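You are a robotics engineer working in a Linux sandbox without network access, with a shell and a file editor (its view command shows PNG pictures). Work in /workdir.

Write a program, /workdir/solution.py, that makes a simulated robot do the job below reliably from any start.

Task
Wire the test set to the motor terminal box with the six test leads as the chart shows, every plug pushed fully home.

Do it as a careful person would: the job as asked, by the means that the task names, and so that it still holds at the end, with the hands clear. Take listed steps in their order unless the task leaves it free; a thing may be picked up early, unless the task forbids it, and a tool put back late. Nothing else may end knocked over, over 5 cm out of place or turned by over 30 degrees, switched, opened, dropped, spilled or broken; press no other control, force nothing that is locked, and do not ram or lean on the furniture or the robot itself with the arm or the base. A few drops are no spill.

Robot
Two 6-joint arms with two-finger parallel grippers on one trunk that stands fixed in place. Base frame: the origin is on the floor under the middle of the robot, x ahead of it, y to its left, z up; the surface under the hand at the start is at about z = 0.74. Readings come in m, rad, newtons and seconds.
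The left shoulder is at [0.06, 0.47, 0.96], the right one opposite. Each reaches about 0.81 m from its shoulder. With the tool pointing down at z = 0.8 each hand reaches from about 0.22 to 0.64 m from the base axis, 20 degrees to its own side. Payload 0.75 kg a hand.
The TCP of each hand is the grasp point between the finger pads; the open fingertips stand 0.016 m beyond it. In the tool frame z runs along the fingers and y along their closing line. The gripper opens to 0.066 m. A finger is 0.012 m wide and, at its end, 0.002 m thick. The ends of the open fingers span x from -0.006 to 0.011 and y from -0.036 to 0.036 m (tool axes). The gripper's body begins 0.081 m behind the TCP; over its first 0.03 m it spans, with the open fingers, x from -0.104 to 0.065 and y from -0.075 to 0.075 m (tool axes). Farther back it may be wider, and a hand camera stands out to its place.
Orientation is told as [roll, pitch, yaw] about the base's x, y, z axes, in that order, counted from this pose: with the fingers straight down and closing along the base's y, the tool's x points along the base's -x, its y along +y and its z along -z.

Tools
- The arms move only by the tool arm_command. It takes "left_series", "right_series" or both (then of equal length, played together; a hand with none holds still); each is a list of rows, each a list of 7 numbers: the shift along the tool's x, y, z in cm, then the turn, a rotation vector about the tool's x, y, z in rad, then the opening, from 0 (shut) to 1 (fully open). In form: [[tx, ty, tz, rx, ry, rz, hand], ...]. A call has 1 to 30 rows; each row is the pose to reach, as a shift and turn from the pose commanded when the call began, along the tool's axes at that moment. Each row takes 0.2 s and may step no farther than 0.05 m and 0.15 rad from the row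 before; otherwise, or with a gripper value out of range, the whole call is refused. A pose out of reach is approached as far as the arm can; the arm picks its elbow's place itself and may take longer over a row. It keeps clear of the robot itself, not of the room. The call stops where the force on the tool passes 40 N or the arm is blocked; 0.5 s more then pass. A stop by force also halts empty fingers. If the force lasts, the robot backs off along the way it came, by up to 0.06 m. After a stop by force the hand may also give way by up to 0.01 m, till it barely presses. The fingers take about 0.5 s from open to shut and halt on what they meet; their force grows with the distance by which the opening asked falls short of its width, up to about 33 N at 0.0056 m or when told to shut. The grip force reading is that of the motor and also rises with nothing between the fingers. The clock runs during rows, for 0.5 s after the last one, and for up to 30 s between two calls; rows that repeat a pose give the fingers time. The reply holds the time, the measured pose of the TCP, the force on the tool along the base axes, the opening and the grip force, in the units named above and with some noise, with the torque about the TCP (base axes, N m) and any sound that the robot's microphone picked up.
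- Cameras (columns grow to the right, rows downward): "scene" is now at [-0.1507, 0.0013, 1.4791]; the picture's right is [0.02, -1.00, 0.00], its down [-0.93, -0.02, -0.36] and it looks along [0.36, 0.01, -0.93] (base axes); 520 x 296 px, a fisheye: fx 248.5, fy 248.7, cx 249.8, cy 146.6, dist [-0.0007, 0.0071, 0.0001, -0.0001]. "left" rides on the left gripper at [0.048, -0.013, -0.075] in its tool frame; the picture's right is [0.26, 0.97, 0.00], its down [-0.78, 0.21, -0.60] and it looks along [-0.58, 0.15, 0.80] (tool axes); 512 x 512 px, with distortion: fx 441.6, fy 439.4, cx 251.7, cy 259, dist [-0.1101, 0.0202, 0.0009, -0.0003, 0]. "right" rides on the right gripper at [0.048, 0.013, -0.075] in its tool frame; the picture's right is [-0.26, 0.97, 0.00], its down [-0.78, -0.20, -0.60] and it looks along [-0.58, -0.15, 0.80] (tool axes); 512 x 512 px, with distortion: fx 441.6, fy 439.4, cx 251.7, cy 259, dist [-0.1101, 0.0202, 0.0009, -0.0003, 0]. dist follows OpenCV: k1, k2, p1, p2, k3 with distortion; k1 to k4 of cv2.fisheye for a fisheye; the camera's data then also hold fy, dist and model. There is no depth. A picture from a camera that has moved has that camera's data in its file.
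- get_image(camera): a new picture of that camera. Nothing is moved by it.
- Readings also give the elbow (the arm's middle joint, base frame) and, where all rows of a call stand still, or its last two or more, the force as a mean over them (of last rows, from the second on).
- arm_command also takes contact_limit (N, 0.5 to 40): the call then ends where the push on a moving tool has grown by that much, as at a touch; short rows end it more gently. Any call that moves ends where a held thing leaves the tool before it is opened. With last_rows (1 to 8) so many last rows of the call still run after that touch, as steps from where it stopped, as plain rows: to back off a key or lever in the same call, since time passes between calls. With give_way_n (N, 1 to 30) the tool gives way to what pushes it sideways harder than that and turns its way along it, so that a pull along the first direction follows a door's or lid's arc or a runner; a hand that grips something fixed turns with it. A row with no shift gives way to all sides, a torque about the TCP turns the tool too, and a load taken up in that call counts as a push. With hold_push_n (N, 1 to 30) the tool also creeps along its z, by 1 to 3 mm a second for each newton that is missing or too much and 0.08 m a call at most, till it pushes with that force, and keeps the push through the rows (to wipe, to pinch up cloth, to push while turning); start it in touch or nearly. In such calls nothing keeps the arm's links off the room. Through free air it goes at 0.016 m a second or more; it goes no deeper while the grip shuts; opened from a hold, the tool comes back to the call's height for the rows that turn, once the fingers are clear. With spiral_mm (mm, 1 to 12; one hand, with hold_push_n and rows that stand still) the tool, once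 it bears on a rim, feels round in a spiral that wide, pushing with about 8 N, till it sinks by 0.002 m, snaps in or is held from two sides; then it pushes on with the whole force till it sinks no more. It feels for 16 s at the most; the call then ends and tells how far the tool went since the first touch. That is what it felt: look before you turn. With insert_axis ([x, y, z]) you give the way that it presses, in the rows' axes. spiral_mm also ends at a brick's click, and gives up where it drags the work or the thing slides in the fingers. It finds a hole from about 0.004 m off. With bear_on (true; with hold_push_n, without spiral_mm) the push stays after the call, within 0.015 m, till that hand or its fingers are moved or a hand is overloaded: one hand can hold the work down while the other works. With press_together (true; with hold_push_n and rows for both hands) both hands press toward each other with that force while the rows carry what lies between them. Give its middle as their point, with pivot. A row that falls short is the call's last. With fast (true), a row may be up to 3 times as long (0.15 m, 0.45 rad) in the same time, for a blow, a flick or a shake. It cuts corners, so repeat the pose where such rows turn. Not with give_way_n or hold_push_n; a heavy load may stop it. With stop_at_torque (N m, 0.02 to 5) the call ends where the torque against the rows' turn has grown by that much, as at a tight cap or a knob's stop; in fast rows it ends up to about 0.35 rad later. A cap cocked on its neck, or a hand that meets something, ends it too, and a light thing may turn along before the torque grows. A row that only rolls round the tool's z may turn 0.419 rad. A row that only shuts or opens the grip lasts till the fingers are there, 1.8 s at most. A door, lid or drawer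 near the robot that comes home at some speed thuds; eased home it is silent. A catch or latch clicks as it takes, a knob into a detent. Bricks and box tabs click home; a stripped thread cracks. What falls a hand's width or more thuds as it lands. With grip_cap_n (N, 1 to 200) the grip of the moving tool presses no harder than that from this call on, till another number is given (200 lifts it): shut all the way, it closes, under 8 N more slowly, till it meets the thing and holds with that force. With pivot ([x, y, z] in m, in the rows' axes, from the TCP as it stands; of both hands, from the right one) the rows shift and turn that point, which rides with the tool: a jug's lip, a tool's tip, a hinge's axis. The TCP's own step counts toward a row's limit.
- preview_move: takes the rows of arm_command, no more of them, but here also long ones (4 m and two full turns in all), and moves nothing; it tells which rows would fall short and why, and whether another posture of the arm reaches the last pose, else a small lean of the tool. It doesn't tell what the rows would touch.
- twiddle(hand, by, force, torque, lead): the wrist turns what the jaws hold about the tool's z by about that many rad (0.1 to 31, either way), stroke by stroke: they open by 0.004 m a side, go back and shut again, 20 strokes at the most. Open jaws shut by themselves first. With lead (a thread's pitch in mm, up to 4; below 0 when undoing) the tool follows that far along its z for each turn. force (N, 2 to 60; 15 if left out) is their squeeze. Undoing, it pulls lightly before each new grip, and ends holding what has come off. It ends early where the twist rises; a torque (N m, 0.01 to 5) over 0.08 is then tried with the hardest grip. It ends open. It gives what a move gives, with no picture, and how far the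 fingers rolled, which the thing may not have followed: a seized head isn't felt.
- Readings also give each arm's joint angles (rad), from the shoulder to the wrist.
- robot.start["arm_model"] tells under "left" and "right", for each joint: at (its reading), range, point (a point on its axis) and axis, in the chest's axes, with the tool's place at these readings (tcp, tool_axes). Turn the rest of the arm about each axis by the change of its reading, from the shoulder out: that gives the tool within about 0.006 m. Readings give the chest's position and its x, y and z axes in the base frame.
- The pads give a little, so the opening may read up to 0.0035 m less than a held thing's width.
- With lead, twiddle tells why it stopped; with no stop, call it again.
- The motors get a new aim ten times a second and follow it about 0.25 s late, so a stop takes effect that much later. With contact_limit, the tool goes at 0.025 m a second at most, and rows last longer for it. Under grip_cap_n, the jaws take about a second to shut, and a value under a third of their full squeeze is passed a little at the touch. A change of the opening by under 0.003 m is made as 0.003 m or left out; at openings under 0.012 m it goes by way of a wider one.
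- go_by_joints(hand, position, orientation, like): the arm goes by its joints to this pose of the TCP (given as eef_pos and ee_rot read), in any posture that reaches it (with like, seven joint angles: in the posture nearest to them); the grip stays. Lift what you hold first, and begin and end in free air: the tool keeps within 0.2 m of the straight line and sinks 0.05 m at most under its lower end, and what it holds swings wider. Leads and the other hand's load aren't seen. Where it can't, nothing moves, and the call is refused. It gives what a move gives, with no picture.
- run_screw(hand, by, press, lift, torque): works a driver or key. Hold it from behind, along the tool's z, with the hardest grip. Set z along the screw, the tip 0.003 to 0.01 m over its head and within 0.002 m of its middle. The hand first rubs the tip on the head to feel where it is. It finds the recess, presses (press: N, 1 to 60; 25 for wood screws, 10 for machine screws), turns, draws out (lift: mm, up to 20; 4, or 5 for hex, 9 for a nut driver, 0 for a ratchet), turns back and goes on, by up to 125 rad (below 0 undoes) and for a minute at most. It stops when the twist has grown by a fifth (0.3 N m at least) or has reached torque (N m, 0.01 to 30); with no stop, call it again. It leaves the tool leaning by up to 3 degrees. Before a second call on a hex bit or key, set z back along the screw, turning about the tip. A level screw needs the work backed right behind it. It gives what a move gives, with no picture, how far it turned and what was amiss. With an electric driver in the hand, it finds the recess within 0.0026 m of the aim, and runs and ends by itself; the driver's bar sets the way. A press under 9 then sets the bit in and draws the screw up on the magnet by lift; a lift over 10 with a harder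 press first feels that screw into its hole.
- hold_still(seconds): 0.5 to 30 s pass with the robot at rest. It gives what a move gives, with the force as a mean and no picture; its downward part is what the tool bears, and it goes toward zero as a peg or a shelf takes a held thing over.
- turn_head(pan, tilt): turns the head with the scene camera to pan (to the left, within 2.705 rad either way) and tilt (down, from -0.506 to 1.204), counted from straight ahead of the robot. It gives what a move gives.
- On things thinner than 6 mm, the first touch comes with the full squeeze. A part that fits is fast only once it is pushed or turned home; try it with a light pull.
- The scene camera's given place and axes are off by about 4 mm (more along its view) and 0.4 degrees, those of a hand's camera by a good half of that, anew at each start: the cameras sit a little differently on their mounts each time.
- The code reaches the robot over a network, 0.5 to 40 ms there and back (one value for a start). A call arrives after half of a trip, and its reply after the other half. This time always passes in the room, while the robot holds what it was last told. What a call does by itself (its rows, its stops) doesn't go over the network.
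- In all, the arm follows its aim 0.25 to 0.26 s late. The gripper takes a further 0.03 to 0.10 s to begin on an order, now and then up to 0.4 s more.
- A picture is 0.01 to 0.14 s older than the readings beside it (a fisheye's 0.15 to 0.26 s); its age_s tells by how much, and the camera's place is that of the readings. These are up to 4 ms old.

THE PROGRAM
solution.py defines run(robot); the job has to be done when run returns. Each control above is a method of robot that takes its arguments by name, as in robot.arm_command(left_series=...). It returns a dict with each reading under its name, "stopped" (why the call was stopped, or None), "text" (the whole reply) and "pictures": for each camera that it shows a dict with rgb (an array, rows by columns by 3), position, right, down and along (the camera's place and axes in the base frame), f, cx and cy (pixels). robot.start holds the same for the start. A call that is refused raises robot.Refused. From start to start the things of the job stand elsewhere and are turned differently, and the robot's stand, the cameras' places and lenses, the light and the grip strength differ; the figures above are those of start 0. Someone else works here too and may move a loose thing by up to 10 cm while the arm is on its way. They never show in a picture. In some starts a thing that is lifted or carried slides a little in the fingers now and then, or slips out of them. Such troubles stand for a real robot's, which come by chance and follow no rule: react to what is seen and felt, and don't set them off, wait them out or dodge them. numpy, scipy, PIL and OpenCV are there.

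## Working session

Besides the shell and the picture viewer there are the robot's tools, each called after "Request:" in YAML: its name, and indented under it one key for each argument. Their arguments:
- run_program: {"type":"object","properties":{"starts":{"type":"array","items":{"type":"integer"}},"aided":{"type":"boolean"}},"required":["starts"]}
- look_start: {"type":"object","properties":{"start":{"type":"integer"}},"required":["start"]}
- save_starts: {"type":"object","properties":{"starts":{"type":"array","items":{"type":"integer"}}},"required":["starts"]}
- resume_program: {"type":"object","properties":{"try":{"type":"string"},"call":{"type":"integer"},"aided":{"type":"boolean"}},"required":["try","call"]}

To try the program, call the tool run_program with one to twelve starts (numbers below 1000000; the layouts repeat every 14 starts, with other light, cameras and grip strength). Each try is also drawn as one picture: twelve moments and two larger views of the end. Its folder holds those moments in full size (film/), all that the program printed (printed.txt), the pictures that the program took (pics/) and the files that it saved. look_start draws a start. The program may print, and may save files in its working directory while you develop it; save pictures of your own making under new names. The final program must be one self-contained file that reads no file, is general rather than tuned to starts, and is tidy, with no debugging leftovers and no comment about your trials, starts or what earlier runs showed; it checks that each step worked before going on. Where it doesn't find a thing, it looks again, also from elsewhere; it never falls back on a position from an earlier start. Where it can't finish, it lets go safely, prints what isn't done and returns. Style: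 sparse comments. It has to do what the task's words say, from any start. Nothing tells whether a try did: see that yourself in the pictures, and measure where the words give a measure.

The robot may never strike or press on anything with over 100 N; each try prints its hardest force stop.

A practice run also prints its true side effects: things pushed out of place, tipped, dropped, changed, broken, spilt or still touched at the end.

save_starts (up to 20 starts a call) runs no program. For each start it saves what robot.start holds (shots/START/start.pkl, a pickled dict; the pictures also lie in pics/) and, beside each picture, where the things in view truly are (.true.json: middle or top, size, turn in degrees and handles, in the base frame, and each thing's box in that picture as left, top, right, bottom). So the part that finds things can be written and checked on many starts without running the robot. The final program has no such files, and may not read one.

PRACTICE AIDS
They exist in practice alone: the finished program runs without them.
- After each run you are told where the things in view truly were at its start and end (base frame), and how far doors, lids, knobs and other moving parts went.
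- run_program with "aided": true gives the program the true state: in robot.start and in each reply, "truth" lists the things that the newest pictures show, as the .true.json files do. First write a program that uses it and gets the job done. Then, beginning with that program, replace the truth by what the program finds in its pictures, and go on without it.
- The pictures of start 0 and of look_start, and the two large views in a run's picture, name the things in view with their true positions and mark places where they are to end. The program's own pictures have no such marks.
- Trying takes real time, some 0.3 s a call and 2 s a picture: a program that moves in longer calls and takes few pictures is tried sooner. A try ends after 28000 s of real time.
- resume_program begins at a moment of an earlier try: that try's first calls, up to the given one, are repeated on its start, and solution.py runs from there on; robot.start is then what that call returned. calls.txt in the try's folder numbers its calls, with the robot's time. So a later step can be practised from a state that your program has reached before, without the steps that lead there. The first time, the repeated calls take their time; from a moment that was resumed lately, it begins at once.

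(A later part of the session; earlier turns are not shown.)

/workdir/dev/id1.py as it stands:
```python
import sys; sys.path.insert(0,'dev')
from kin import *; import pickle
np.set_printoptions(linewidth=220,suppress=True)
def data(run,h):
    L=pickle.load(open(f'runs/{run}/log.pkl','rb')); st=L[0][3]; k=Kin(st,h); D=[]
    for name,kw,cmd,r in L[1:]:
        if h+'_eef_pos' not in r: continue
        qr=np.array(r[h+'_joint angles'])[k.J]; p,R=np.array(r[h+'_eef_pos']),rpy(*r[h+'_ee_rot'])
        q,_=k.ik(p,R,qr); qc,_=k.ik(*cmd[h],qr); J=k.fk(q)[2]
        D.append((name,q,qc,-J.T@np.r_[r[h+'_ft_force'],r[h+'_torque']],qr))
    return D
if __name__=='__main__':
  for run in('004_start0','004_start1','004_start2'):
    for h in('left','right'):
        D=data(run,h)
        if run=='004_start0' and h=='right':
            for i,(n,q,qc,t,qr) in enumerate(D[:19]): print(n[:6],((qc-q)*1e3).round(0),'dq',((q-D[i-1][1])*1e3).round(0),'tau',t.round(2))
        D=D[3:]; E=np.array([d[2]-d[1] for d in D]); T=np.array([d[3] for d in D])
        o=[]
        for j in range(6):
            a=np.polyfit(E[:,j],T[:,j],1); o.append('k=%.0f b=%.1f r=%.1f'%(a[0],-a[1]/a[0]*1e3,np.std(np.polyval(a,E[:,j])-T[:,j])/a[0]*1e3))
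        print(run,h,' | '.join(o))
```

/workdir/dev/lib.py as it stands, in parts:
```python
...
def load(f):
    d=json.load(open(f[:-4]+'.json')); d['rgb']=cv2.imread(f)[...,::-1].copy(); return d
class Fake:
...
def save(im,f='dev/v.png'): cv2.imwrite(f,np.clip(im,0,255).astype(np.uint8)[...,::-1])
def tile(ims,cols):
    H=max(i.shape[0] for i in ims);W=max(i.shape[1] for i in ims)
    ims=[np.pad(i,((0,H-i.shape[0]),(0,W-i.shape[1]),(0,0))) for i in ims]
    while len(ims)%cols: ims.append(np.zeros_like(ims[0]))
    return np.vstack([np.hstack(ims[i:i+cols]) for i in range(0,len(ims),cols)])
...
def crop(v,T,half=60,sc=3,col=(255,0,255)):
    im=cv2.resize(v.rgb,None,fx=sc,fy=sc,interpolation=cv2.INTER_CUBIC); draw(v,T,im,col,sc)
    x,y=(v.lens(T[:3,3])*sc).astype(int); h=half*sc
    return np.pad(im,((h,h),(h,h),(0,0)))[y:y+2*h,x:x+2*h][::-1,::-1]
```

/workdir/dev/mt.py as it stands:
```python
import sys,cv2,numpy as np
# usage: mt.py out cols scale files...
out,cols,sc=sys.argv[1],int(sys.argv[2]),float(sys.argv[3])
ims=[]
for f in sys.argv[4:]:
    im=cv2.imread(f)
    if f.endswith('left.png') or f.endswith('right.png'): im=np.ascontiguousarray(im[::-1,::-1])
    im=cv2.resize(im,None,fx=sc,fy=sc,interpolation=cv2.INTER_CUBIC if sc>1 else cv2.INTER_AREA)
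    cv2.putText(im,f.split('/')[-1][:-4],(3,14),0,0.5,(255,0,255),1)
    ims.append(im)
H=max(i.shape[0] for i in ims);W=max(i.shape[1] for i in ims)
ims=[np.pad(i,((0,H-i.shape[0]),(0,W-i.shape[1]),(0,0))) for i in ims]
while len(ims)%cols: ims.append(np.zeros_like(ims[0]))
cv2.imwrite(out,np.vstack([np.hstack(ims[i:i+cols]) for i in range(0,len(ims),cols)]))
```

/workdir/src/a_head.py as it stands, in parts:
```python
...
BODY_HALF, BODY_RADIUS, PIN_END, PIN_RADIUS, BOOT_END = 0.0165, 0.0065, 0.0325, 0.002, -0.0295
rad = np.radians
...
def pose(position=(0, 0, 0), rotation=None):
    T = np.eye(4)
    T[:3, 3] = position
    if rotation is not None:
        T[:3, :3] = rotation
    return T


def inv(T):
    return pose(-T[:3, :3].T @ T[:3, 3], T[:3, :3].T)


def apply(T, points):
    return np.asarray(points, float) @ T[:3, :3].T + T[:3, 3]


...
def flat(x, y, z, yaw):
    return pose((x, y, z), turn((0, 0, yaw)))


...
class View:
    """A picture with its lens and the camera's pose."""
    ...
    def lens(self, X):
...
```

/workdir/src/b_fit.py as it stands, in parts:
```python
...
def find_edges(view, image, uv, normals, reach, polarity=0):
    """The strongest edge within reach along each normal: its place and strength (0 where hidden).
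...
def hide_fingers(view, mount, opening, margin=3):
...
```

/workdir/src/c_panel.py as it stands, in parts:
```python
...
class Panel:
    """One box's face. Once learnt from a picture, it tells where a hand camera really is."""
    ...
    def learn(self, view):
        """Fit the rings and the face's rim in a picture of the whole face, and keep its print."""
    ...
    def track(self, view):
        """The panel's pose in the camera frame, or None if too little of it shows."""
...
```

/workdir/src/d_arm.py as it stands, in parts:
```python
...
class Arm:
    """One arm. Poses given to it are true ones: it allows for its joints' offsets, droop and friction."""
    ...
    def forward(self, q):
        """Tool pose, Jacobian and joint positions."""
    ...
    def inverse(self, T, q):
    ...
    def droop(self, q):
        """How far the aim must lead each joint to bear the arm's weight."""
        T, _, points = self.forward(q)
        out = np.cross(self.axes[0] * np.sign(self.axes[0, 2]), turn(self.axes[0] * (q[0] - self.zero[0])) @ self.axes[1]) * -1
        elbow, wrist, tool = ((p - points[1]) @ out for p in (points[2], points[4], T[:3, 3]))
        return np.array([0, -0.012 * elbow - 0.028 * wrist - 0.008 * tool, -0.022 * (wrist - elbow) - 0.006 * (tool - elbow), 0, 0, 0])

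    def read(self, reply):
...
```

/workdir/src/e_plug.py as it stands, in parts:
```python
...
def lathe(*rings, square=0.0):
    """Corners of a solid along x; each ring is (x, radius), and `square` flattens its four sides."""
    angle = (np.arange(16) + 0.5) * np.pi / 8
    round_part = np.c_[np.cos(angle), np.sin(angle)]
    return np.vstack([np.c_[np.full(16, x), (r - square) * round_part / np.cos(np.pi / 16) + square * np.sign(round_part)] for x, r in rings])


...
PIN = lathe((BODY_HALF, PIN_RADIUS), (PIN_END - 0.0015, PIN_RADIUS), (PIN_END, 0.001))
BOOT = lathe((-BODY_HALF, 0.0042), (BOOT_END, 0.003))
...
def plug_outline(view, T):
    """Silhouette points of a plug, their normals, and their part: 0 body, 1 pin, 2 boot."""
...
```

```bash
cd /workdir; cut -c1-230 runs/005_start0/log.txt | grep -v "^left_\|^right_\|^chest\|^head\|^time"; ls runs/005_start0/pics/*.png | xargs -n1 basename | tr '\n' ' '
```

```text
[1]   mv left [0.2 0.4 1.1] q [0.54, -0.74, 2.25, -0.19, 1.33, 0.56] lag [-0.2  2.5  2.6] F [ 2.7 -2.2  3.8] op 0.0659 
[2]   mv right [ 0.2 -0.4  1.1] q [0.53, -0.75, 2.25, -0.18, 1.33, 0.55] lag [ 0.5 -2.5  0.6] F [1.6 1.8 3.3] op 0.0659 
[4] box 0.7734 [0.548 0.141 0.795] 0
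[4] box 0.7326 [ 0.548 -0.131  0.795] 0
[5]   mv left [0.2921 0.1509 0.9734] q [1.08, 0.02, 1.88, -0.31, 1.05, 1.03] lag [ 2.1 -3.4  9.7] F [-1.6  5.5 -1.9] op 0.0659 
[6] learn [1. 1. 1. 1. 0. 1. 1. 1. 1. 1.] 0.06166 1
[7]   mv left [0.4227 0.0685 0.9254] q [0.91, 0.5, 1.35, -0.24, 1.03, 0.76] lag [ 3.6 -2.9  8. ] F [-5.6  6.8 -1.1] op 0.0659 
[9]   mv left [0.4497 0.2254 0.882 ] q [0.61, 0.25, 1.93, -0.21, 0.55, 0.42] lag [ 4.1 -2.6 12. ] F [ 5.6 -4.8 -1.7] op 0.0659 
[10] mount left 0.8086 [-0.6178 -0.7059  0.5171  0.1232  0.0134 -0.2284]
[11]   mv left [0.2 0.4 1. ] q [0.53, -0.75, 2.26, -0.18, 1.32, 0.55] lag [3.3 0.6 8.7] F [-0.8 -0.9 -4.2] op 0.0659 
[12]   mv right [ 0.2897 -0.1427  0.9722] q [1.09, 0.04, 1.86, -0.31, 1.05, 1.04] lag [5.1 5.7 8.5] F [-2.4 -6.8 -1.5] op 0.0659 
[13] learn [1. 1. 1. 1. 1. 1. 1. 1. 1. 1.] 0.09404 1
[14]   mv right [ 0.4251 -0.0586  0.92  ] q [0.92, 0.54, 1.29, -0.25, 1.05, 0.76] lag [ 3.2  3.8 10.6] F [-6.8 -9.  -0.9] op 0.0659 
[16]   mv right [ 0.4495 -0.216   0.8762] q [0.63, 0.28, 1.91, -0.23, 0.55, 0.46] lag [ 5.   2.9 15.1] F [ 4.5  4.3 -3.1] op 0.0659 
[17] mount right 0.9257 [-5.8 -0.   2.8  0.1 -0.  -0.1]
[18]   mv right [ 0.3 -0.4  1. ] q [0.52, -0.74, 2.26, -0.17, 1.31, 0.53] lag [ 0.8 -0.  10.1] F [-1.   0.8 -3.8] op 0.0659 
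[18] track 162 162 0.01602 [ -3.2   5.7  -5.8 -32.4   6.1  41.7]
[18] track 70 70 0.04667 [ -3.2   1.6  -6.8 -24.    9.2  46.6]
[18] track 102 102 0.05264 [ -7.4 -10.4  -8.1  -1.3  -3.4  53.5]
[18] track 123 123 0.01104 [  4.2   3.3 -10.7 -19.7  12.   -6.6]
[18] track 74 74 0.06152 [  2.1  -0.8  -9.5 -21.2   8.8 -13.1]
[18] track 49 49 0.07918 [  4.2  -5.  -11.3 -12.    9.4 -23.5]
[18] panels [ 0.548  0.141  0.     0.548 -0.131  0.   ] [ 0.5383  0.1342  0.0009  0.5359 -0.1297  0.0031] [[0], [0], [0], [1], [1], [1]] [-0.6455 -0.6758  0.0294 -0.8094  0.1287  0.1026 -0.2825 -0.0694  0.2105  0.1738  0.1353  0.2
[19]   mv left [0.4186 0.0969 0.8288] q [0.85, 0.63, 1.43, -0.13, 0.95, 0.74] lag [ 1.6 -5.1 11.6] F [-6.7  6.8  0.5] op 0.0659 
[20] track 89 89 0.06102 [ -0.4   3.4  -0.8 -22.5  10.3  50.4]
[20] cand red [0.5012 0.0904 0.7387] -21.56 5.145 [1.  0.9 1. ] [1. 1. 1.] 0.6146
[20] cand red [0.4652 0.0283 0.7473] -21.45 1.476 [0.3333 0.     0.5217] [0.3 0.  1. ] 0.2603
[20] cand red [0.435  0.1131 0.7447] 154.9 1.229 [0.     0.7143 0.2917] [1. 1. 1.] 0.243
[21]   mv left [0.4977 0.0966 0.7966] q [0.79, 0.72, 1.48, -0.49, 0.51, 0.75] lag [ 4.6 -2.7  7.7] F [0.1 0.3 3.5] op 0.03 
[22] track 24 24 0.15 [-0.4  0.3 -0.8 -3.2 -2.2 -1.2]
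[22] plug [0.499  0.0889 0.7445] -21.33 [0.7434 0.4545 0.    ] [0.9 1.  0. ]
[23]   mv left [0.4949 0.0898 0.7782] q [0.8, 0.76, 1.48, -0.53, 0.47, 0.81] lag [ 3.3 -7.6 10.3] F [-1.4  3.2  2.5] op 0.03 
[24] track 15 15 0.08254 [-0.2  0.   0.2  5.5  1.4  0.8]
[24] plug [0.4982 0.0898 0.7427] -21.26 [1.  0.8 1. ] [1. 1. 1.]
[25]   mv left [0.4933 0.0917 0.7618] q [0.8, 0.79, 1.48, -0.55, 0.46, 0.83] lag [ 6.4 -5.8 12.3] F [-4.4  5.8  3.1] op 0.03 
[26]   mv left [0.4932 0.0924 0.7586] q [0.8, 0.8, 1.48, -0.55, 0.46, 0.84] lag [ 6.5 -5.9 11.7] F [-4.3  5.9  4.9] op 0.03 
[27]   mv left [0.4938 0.091  0.7586] q [0.8, 0.8, 1.47, -0.55, 0.45, 0.84] lag [ 6.5 -5.4  8.6] F [-7.9  6.3  7.2] op 0.0296 
[28]   mv left [0.4945 0.09   0.7582] q [0.8, 0.81, 1.47, -0.56, 0.44, 0.85] lag [ 4.8 -2.9  3. ] F [-6.3  5.8 10.7] op 0.0296 
[30]   mv left [0.4949 0.0893 0.7585] q [0.8, 0.81, 1.47, -0.57, 0.44, 0.85] lag [ 4.4 -2.2  2.7] F [-6.3  6.  11.1] op 0.0117 
[30] time_s: 39.4
left joints allow a turn about the tool's z of: [3.84, -2.094]
[32]   mv left [0.4826 0.0933 0.8023] q [0.82, 0.69, 1.52, -0.5, 0.53, 0.78] lag [ 3.2 -7.8 21.7] F [ 6.7 -5.7 -4.7] op 0.0117 
[33] track 15 15 0.1001 [ 0.2 -0.3 -0.1 -6.2 -1.4 -0.8]
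[33] held [  3.2   0.9   1.7  16.5 -10.   -2.8] [0.9259 0.8    0.7368] [0.5 1.  1. ]
[34]   mv left [0.4851 0.2291 0.807 ] q [0.66, 0.51, 1.85, -0.79, 0.5, 1.28] lag [ 5.  -1.9 17.3] F [ 1.8 -2.2 -3.5] op 0.0117 
[35] track 16 16 0.1257 [ 0.4 -0.   0.4  0.1  2.9  2.4]
[35] tip [-17.    0.4  -2.5] [-1.1 -1.2 -0.5] [0.9074 0.6364 0.85  ] [0.5 1.  1. ]
[36]   mv left [0.4939 0.2259 0.8068] q [0.65, 0.54, 1.78, -0.71, 0.55, 1.18] lag [ 6.9 -0.1  9.6] F [-6.2  3.7  2.1] op 0.0117 
[37] track 19 19 0.1647 [0.1 0.3 0.1 5.1 0.1 0.5]
[37] tip [-8.8 -1.9 -4. ] [-0.5525 -0.1522  0.073 ] [0.8704 0.9091 0.9474] [0.5 1.  1. ]
[38]   mv left [0.4992 0.2283 0.81  ] q [0.64, 0.54, 1.76, -0.69, 0.56, 1.14] lag [ 6.9 -2.5 12.7] F [-2.9  2.3  1.1] op 0.0117 
[39] track 16 16 0.08615 [-0.1 -0.1  0.  -4.1  3.  -0.7]
[39] tip [-2.9  0.9 -0.5] [-1.  -0.1 -0.4] [0.8 1.  0.9] [0.5 1.  1. ]
[40]   mv left [0.5089 0.2251 0.8103] q [0.64, 0.58, 1.69, -0.62, 0.63, 1.05] lag [-2.3  0.6 12.4] F [-19.5   8.4   5.6] op 0.0117  the left tool went since the first touch: [0.001, -0.0003, -0.0002]
[40] time_s: 63.6
left joints allow a turn about the tool's z of: [4.014, -1.92]
the left tool went since the first touch: [0.001, -0.0003, -0.0002]
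[41] track 17 17 0.0858 [-0.4  0.1  0.3  2.4 -2.7  0.1]
[41] tip [ 4.7 -0.8  1.9] [ 1.7 -4.4  0.7] [0.8036 0.6875 0.84  ] [0.5 1.  1. ]
[42]   mv left [0.5217 0.2297 0.8161] q [0.61, 0.58, 1.67, -0.63, 0.6, 1.05] lag [-15.6  -3.7   6.9] F [-1.6  1.8  1.5] op 0.0257 
[43] track 27 26 0.1374 [ 0.0386  0.0695 -0.0893  0.3789  0.3164 -0.2163]
[44]   mv left [0.5212 0.2282 0.8495] q [0.61, 0.51, 1.64, -0.55, 0.69, 0.94] lag [-12.3  -3.6  19. ] F [ 0.4 -0.4 -3.8] op 0.0257 
[45] track 25 25 0.1197 [ 0.  -0.1 -0.  -3.5 -0.8  0.3]
[46]   mv left [0.5369 0.2425 0.8565] q [0.45, 0.66, 1.27, -0.03, 1.14, -0.26] lag [-16.4  -2.1   4.7] F [-8.9  4.1  0.6] op 0.0659 
[47] track 44 44 0.09509 [-1.   0.9  0.8 -2.9  1.7  0.7]
000_left.png 000_right.png 000_scene.png 005_scene.png 007_left.png 010_left.png 012_left.png 016_right.png 018_right.png 020_right.png 024_left.png 027_left.png 029_left.png 035_left.png 037_left.png 039_left.png 042_left.png 044_left.png 046_left.png 049_left.png 051_left.png 053_left.png 056_left.png 
```

```bash
cd /workdir; python dev/mt.py dev/v.png 4 0.8 runs/005_start0/pics/{029,035,037,039,042,044,046,049,051,053,056,007}_left.png; cat runs/005_start0/calls.txt | cut -c1-110 | sed -n 36,60p
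```

```text
36 44.6 s arm_command
37 44.6 s get_image
38 45.8 s arm_command
39 45.8 s get_image
40 63.6 s arm_command
41 63.6 s get_image
42 65.1 s arm_command
43 65.1 s get_image
44 66.3 s arm_command
45 66.3 s get_image
46 68.9 s arm_command
47 68.9 s get_image
```

View /workdir/dev/v.png

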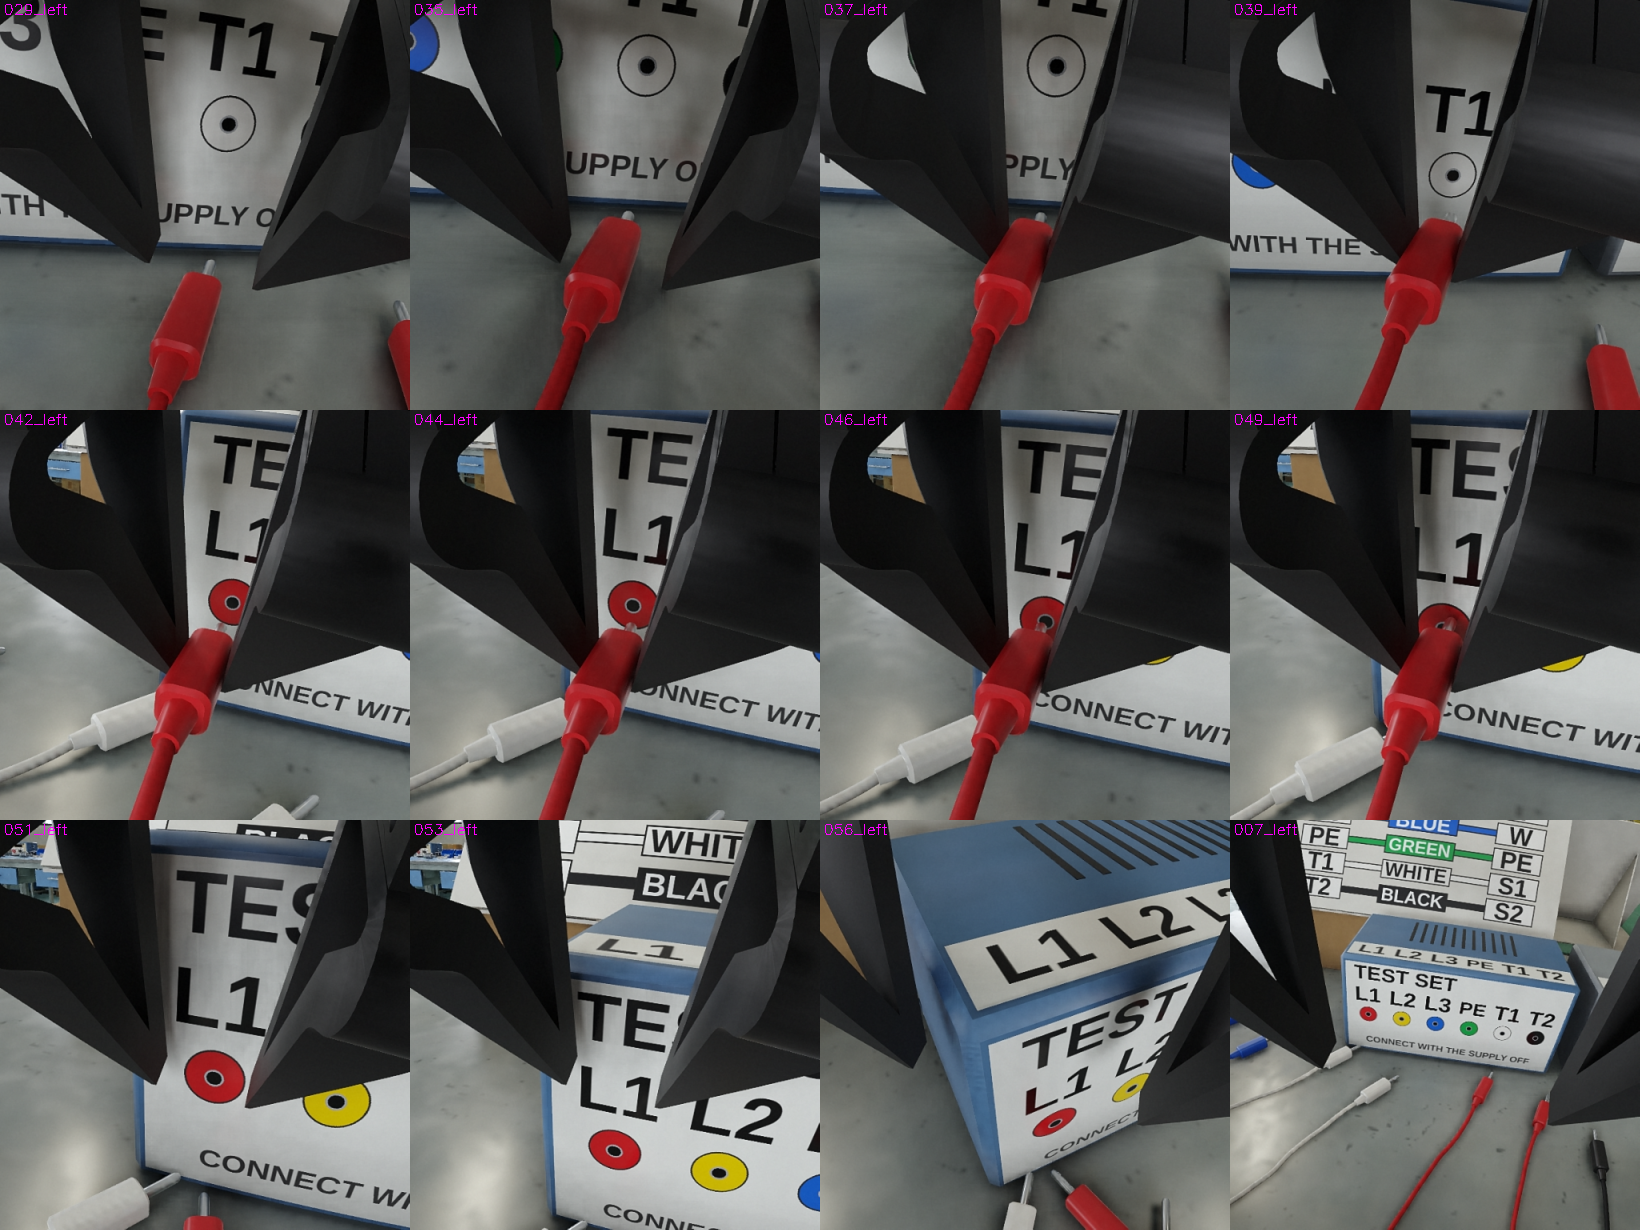

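```bash
cd /workdir; python - <<'EOF'
import json
d=json.load(open('shots/0/pics/000_left.true.json')); 
print(json.dumps(d)[:900])
EOF
cat > dev/runlib.py <<'EOF'
exec(open('/workdir/dev/lib.py').read())
class Run:
    def __init__(s,name):
        s.dir=glob.glob(f'/workdir/runs/{name}*')[0]; s.ev=pickle.load(open(s.dir+'/ev.pkl','rb'))
        files=[f for f in sorted(glob.glob(s.dir+'/pics/*.png'),key=lambda f:int(os.path.basename(f).split('_')[0])) if 'scene' not in f and not os.path.basename(f).startswith('000')]
        s.vev=[e for e in s.ev if e['kind']=='view']; s.files={e['n']:f for e,f in zip(s.vev,files)}; s.vev={e['n']:e for e in s.vev}
        if len(files)!=len(s.vev): print('mismatch',len(files),len(s.vev))
    def view(s,n):
        e=s.vev[n]; v=View(load(s.files[n])); v.pose=e.get('final',e['pose']); v.mount=e['mount']; v.opening=e['opening']; hide_fingers(v,e['mount'],e['opening']); return v
    def data(s,n,kind): return [e for e in s.ev if e['n']==n and e['kind']==kind]
EOF
python - <<'EOF'
exec(open('/workdir/dev/runlib.py').read())
R=Run('005'); out=[]
for n in (35,37,39,41):
    v=R.view(n); T=R.data(n,'fit')[0]['T']; out.append(crop(v,T,95,4,(0,255,0)))
save(tile(out,2))
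EOF
```

```text
{"time_s": 0.0, "things": [{"name": "blue test lead", "centre": [0.419, 0.464, 0.743], "corners": [[0.382, 0.535, 0.742], [0.342, 0.486, 0.742], [0.484, 0.375, 0.746], [0.524, 0.43, 0.746]], "top_z": 0.746, "box": [465, 204, 525, 269]}, {"name": "blue plug", "centre": [0.51, 0.356, 0.746], "size": [0.013, 0.013, 0.049], "yaw": -126.0, "tilt": 90, "foot_top_z": [0.74, 0.753], "box": [365, 285, 391, 306]}, {"name": "white test lead", "centre": [0.389, 0.308, 0.743], "corners": [[0.355, 0.374, 0.742], [0.315, 0.318, 0.742], [0.448, 0.22, 0.746], [0.489, 0.274, 0.746]], "top_z": 0.746, "box": [295, 141, 455, 270]}, {"name": "white plug", "centre": [0.515, 0.254, 0.746], "size": [0.013, 0.013, 0.049], "yaw": -128.0, "tilt": 90, "foot_top_z": [0.74, 0.753], "box": [288, 267, 330, 293]}, {"name": "white plug", "centre": [0.474, 0.2, 0.746], "size": [0.013, 0.013, 0.049], "yaw": -127.0, "tilt": 
```

View /workdir/dev/v.png

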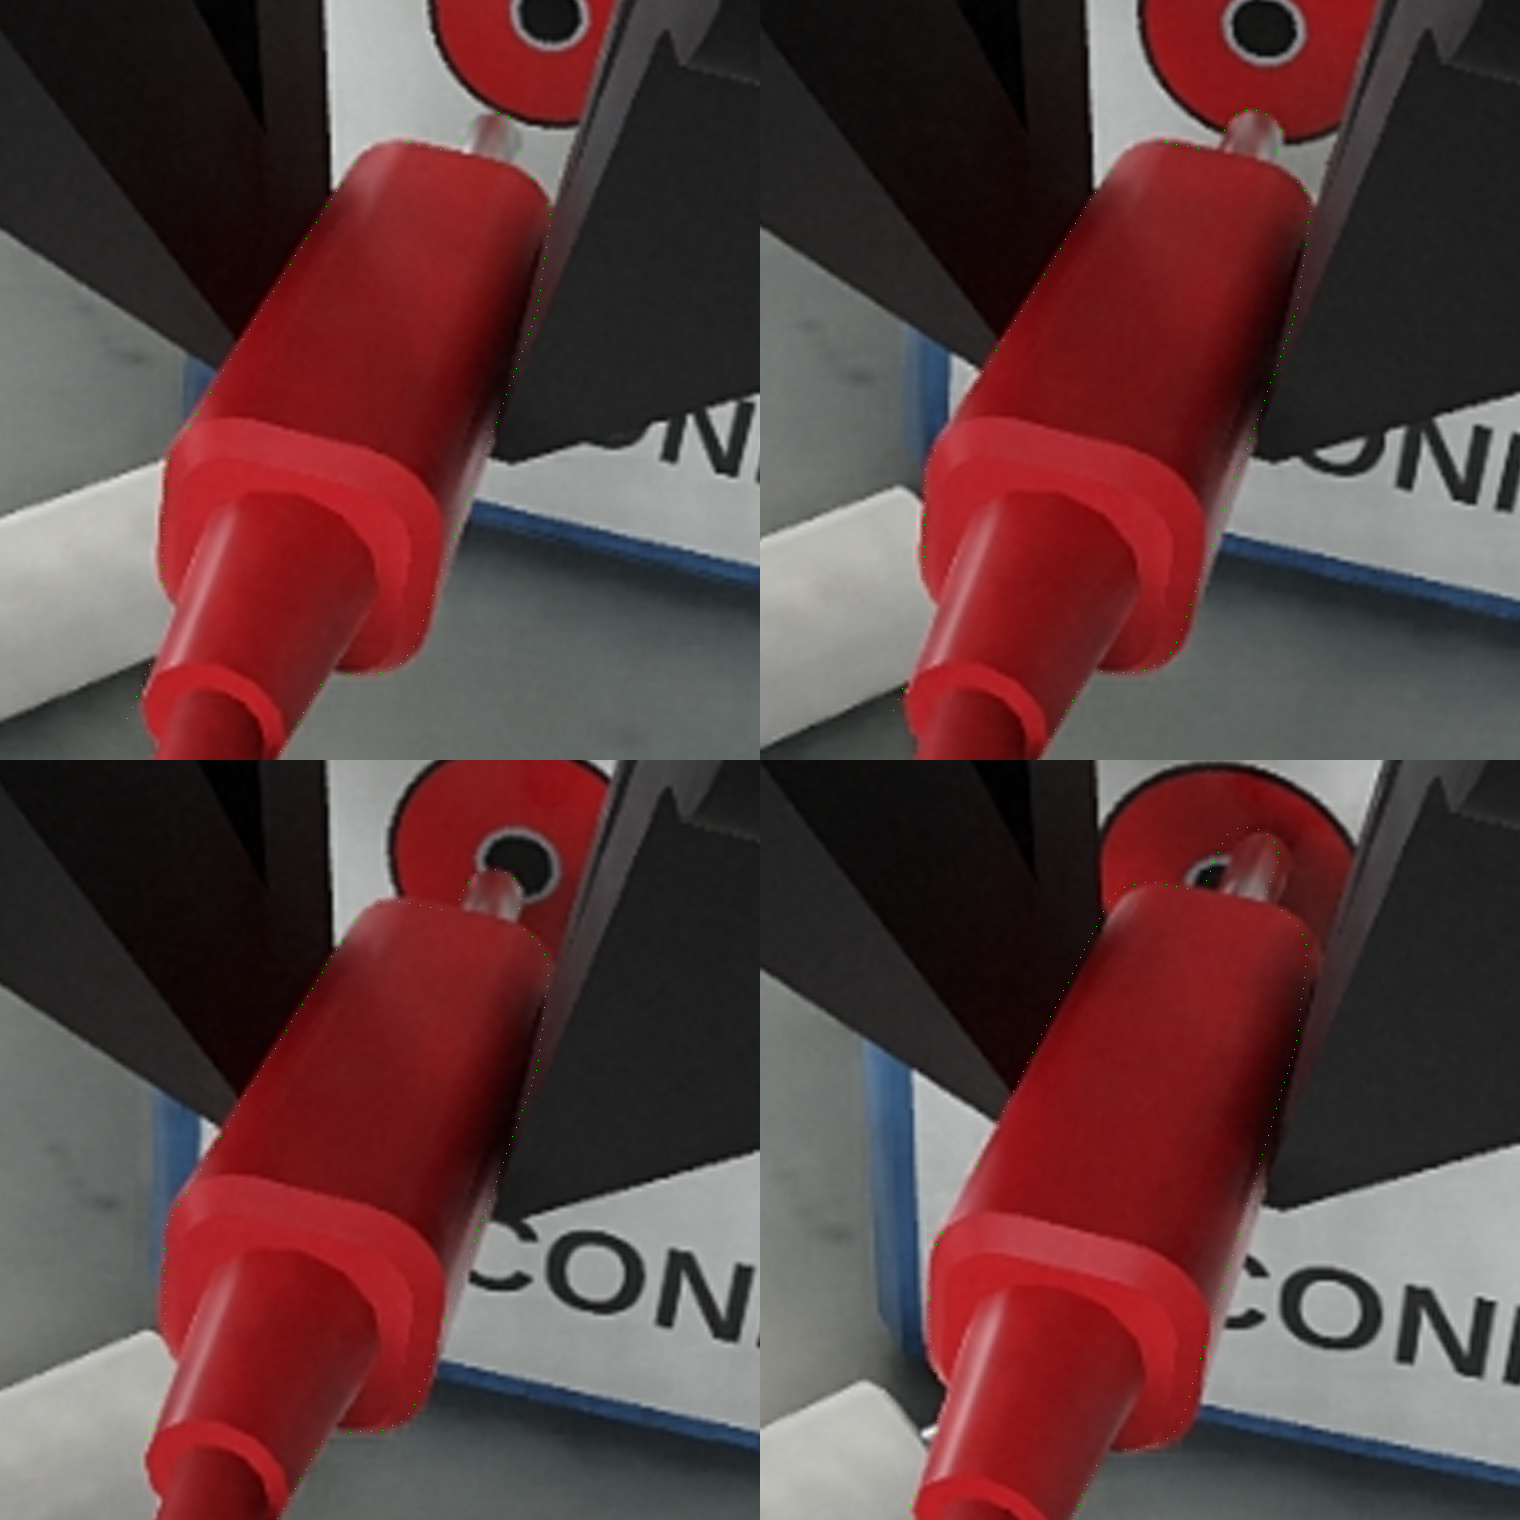

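```bash
cd /workdir; cat > dev/t6.py <<'EOF'
exec(open('/workdir/dev/runlib.py').read())
R=Run('005')
B=flat(0.5383,0.1342,0.795,0.0009)
v0=R.view(6); P=Panel(B); print(P.learn(v0))
views=[]
for n in (8,10,20,22,24,29):
    v=R.view(n); T=P.track(v)
    if T is not None: v.pose=B@inv(T); views.append(v)
a=Arm(Fake(0),'left')
for n in ('008','012','038','041'):
    v=View(load(f'runs/003_start0/pics/{n}_left.png')); hide_fingers(v,a.mount,0.0659,12); T=P.track(v)
    if T is not None: v.pose=B@inv(T); views.append(v)
print(len(views))
def model(d):
    global BODY,PIN,BOOT,BODY_HALF,BOOT_END
    h,r,sq,ch,pe,pr,b0,b1,be=d*1e-3
    BODY=lathe((-h,r-ch),(ch-h,r),(h-ch,r),(h,r-ch),square=sq); PIN=lathe((h,pr),(pe-0.0012,pr),(pe,pr*0.55)); BOOT=lathe((-h,b0),(be,b1))
    BOOT_END=be
def pts(v,T,d,ref=None):
    model(d); return plug_outline(v,T)
x=np.array([499,89,746.5,-21.3, 16,6.2,3,1.0,31.5,2,4.2,3,-28.5])
def PT(x): return flat(x[0]*1e-3,x[1]*1e-3,x[2]*1e-3,rad(x[3]))
def sd(v,x,found,part):
    model(x[4:]); T=inv(v.pose)@PT(x)
    H=[cv2.convexHull(v.lens(apply(T,s)).astype(np.float32)*16) for s in (BODY,PIN,BOOT)]
    return np.array([cv2.pointPolygonTest(H[k],(float(f[0]*16),float(f[1]*16)),True)/16 for f,k in zip(found,part)])
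for reach in (8,5,3,2,1.5):
    obs=[]
    for v in views:
        T=inv(v.pose)@PT(x); model(x[4:])
        if T[2,3]<0.03: continue
        p,nr,part=plug_outline(v,T); uv=v.lens(apply(T,p))
        img=(v.rgb[...,0]-v.rgb[...,1])
        f,s=find_edges(v,img,uv,nr,reach,1); pin=part==1
        if pin.any(): f[pin],s[pin]=find_edges(v,v.rgb,uv[pin],nr[pin],reach)
        k=s>4
        if k.sum()>20: obs.append((v,f[k],part[k]))
    def res(z):
        return np.concatenate([sd(v,z,f+0,part) for v,f,part in obs]+[(z[4:]-[16,6.2,3,1.0,31.5,2,4.2,3,-28.5])/[1,1,.3,.2,2,.3,.5,.5,.5]])
    r=least_squares(res,x,loss='cauchy',f_scale=reach/3,diff_step=None,x_scale=0.1,jac=lambda z:np.array([(res(z+e)-res(z-e))/0.04 for e in np.eye(len(z))*0.02]).T,max_nfev=15); x=r.x
    print(reach,len(obs),x,np.median(np.abs(r.fun)))
model(x[4:])
save(tile([crop(v,inv(v.pose)@PT(x),60,3,(0,255,0)) for v,_,_ in obs],4))
EOF
python dev/t6.py
```

```text
True
9
8 9 [494.3101  90.5564 746.6006 -20.8937  15.5636   6.3885   2.3533   0.5926  32.9412   1.5018   6.4113  -0.0068 -27.6984] 0.16523444508692792
5 9 [493.9475  90.6907 746.6355 -20.8402  16.0519   6.3971   2.2737   0.9898  32.8837   1.4811   4.5776   2.1815 -28.4254] 0.142709017858838
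3 9 [493.921   90.7063 746.6148 -20.862   16.0842   6.4087   2.2247   0.9707  32.9302   1.5096   4.1799   2.5118 -28.4638] 0.13202800127451975
2 9 [493.9314  90.6997 746.6088 -20.8811  16.0737   6.408    2.2354   0.9741  32.8864   1.5351   4.1532   2.5317 -28.4789] 0.12374579381934137
1.5 9 [493.9377  90.6939 746.5988 -20.8987  16.0714   6.4069   2.2508   0.9766  32.8536   1.5648   4.1545   2.5322 -28.4859] 0.11671379217484207
```

View /workdir/dev/v.png

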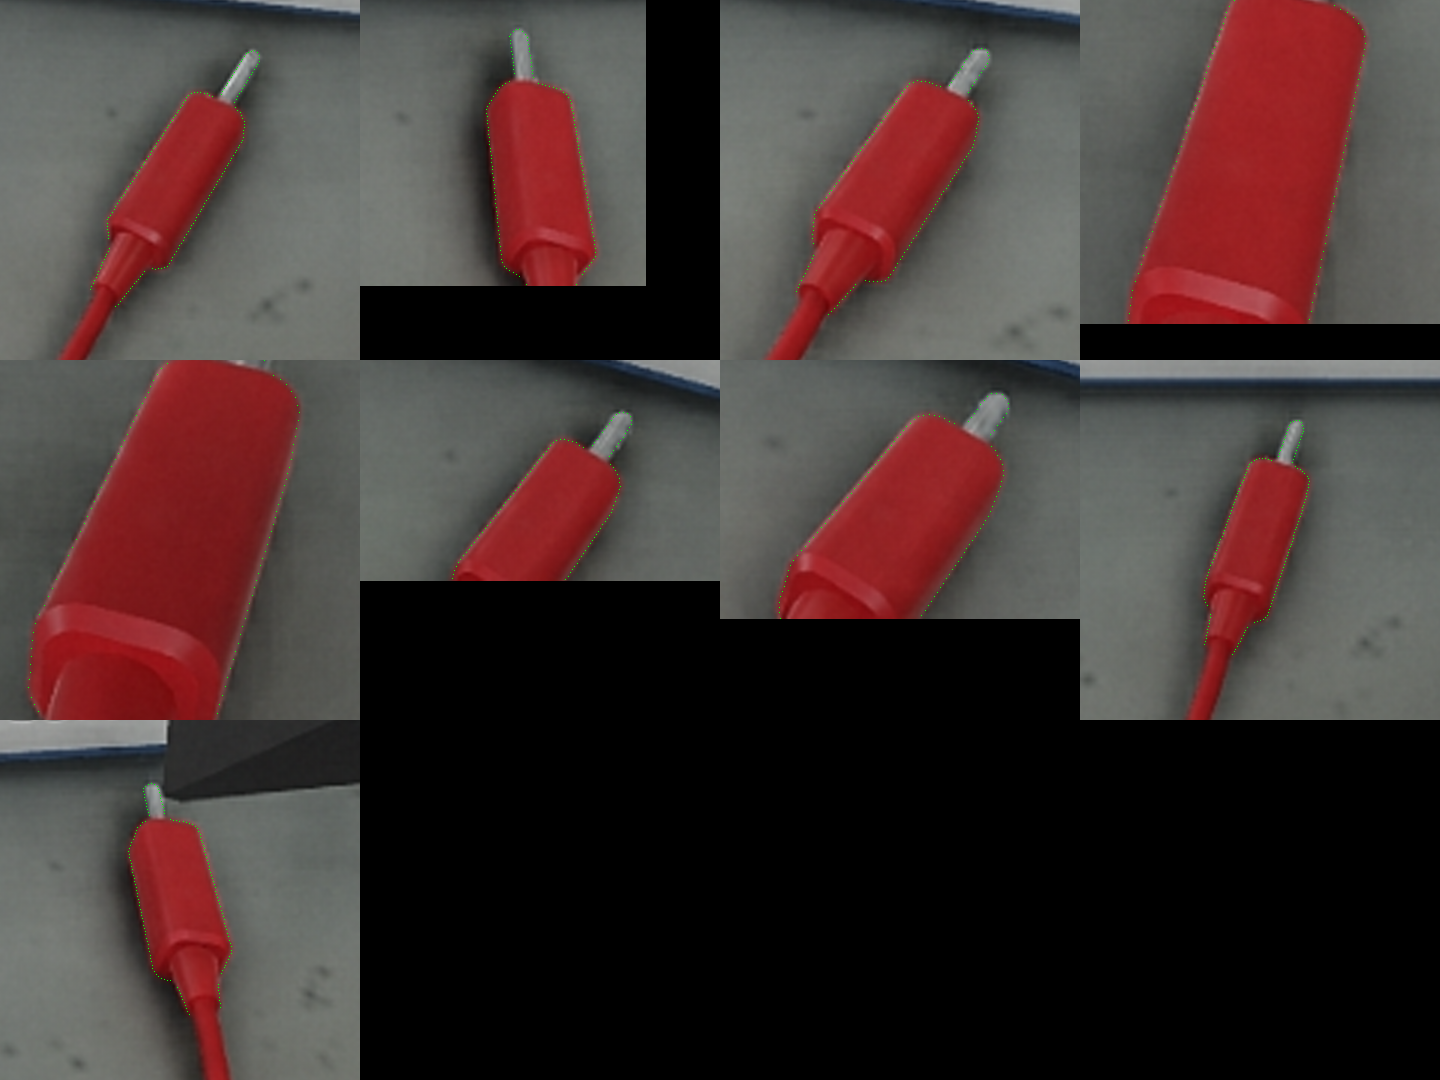

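```bash
cd /workdir; ls runs/004_start0; cat dev/id2.py | head -30; cat > dev/t7.py <<'EOF'
exec(open('/workdir/dev/runlib.py').read())
for s in (0,1,2):
  L=pickle.load(open(glob.glob(f'runs/004_start{s}/*.pkl')[0],'rb'))
  for h in ('left','right'):
    a=Arm(Fake(s),h); D=[];Tq=[];Dr=[]
    for name,kw,cmd,r in L:
        if name!='arm_command': continue
        a.read(r); qa,ok=a.inverse(pose(*cmd[h]),a.q); J=a.forward(a.q)[1]
        Tq.append(-J.T@np.r_[r[h+'_ft_force'],r[h+'_torque']]); D.append(qa-a.q); Dr.append(a.droop(a.q))
    D,Tq,Dr=np.array(D),np.array(Tq),np.array(Dr); out=[]
    for j in range(6):
        A=np.c_[D[:,j]-Dr[:,j],np.ones(len(D))]; c=np.linalg.lstsq(A,Tq[:,j],rcond=None)[0]
        out.append('%.0f(%.2f,r%.2f)'%(c[0],c[1],np.corrcoef(A[:,0],Tq[:,j])[0,1]))
    print(s,h,*out)
EOF
python dev/t7.py
```

```text
calls.txt
film
film.png
log.pkl
pics
printed.txt
solution.py
from id1 import *
import cv2
W=300; out=[]
for h in('left','right'):
    row=[]
    for j in range(6):
        im=np.full((W,W,3),255,np.uint8); s=3
        for g in range(-50,51,10): im[:,W//2+g*s-1]=220 if g else 150; im[W//2+g*s-1]=220 if g else 150
        for run,col in zip(('004_start0','004_start1','004_start2'),((255,0,0),(0,160,0),(0,0,255))):
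            D=data(run,h)[2:]
            for a,b in zip(D[:-1],D[1:]):
                if b[0]!='arm_command': continue
                x=(b[2]-a[1])[j]*1e3; y=(b[1]-a[1])[j]*1e3
                cv2.circle(im,(int(W/2+x*s),int(W/2-y*s)),2,col,-1)
        row.append(im)
    out.append(np.hstack(row))
cv2.imwrite('dev/v.png',np.vstack(out))
0 left 57(-0.07,r0.49) 71(-0.21,r0.76) 130(0.35,r0.67) 5(0.00,r0.10) 30(0.24,r0.13) 10(0.01,r0.65)
0 right 38(0.06,r0.36) 66(-0.47,r0.60) 177(-0.05,r0.74) 14(-0.02,r0.31) 60(-0.01,r0.32) 2(-0.01,r0.20)
1 left 56(-0.09,r0.43) 69(-0.25,r0.72) 196(0.20,r0.79) 8(-0.02,r0.16) 74(0.22,r0.31) 5(-0.00,r0.39)
1 right 26(-0.01,r0.28) 58(-0.32,r0.58) 183(0.42,r0.85) 6(-0.01,r0.13) 26(0.05,r0.13) 7(-0.01,r0.51)
2 left 53(-0.12,r0.52) 62(-0.16,r0.64) 152(0.02,r0.72) 5(-0.00,r0.11) 30(0.14,r0.13) 3(-0.01,r0.25)
2 right 42(0.04,r0.45) 73(-0.43,r0.67) 127(-0.03,r0.66) 6(-0.04,r0.15) 55(0.09,r0.29) 5(-0.01,r0.37)
```

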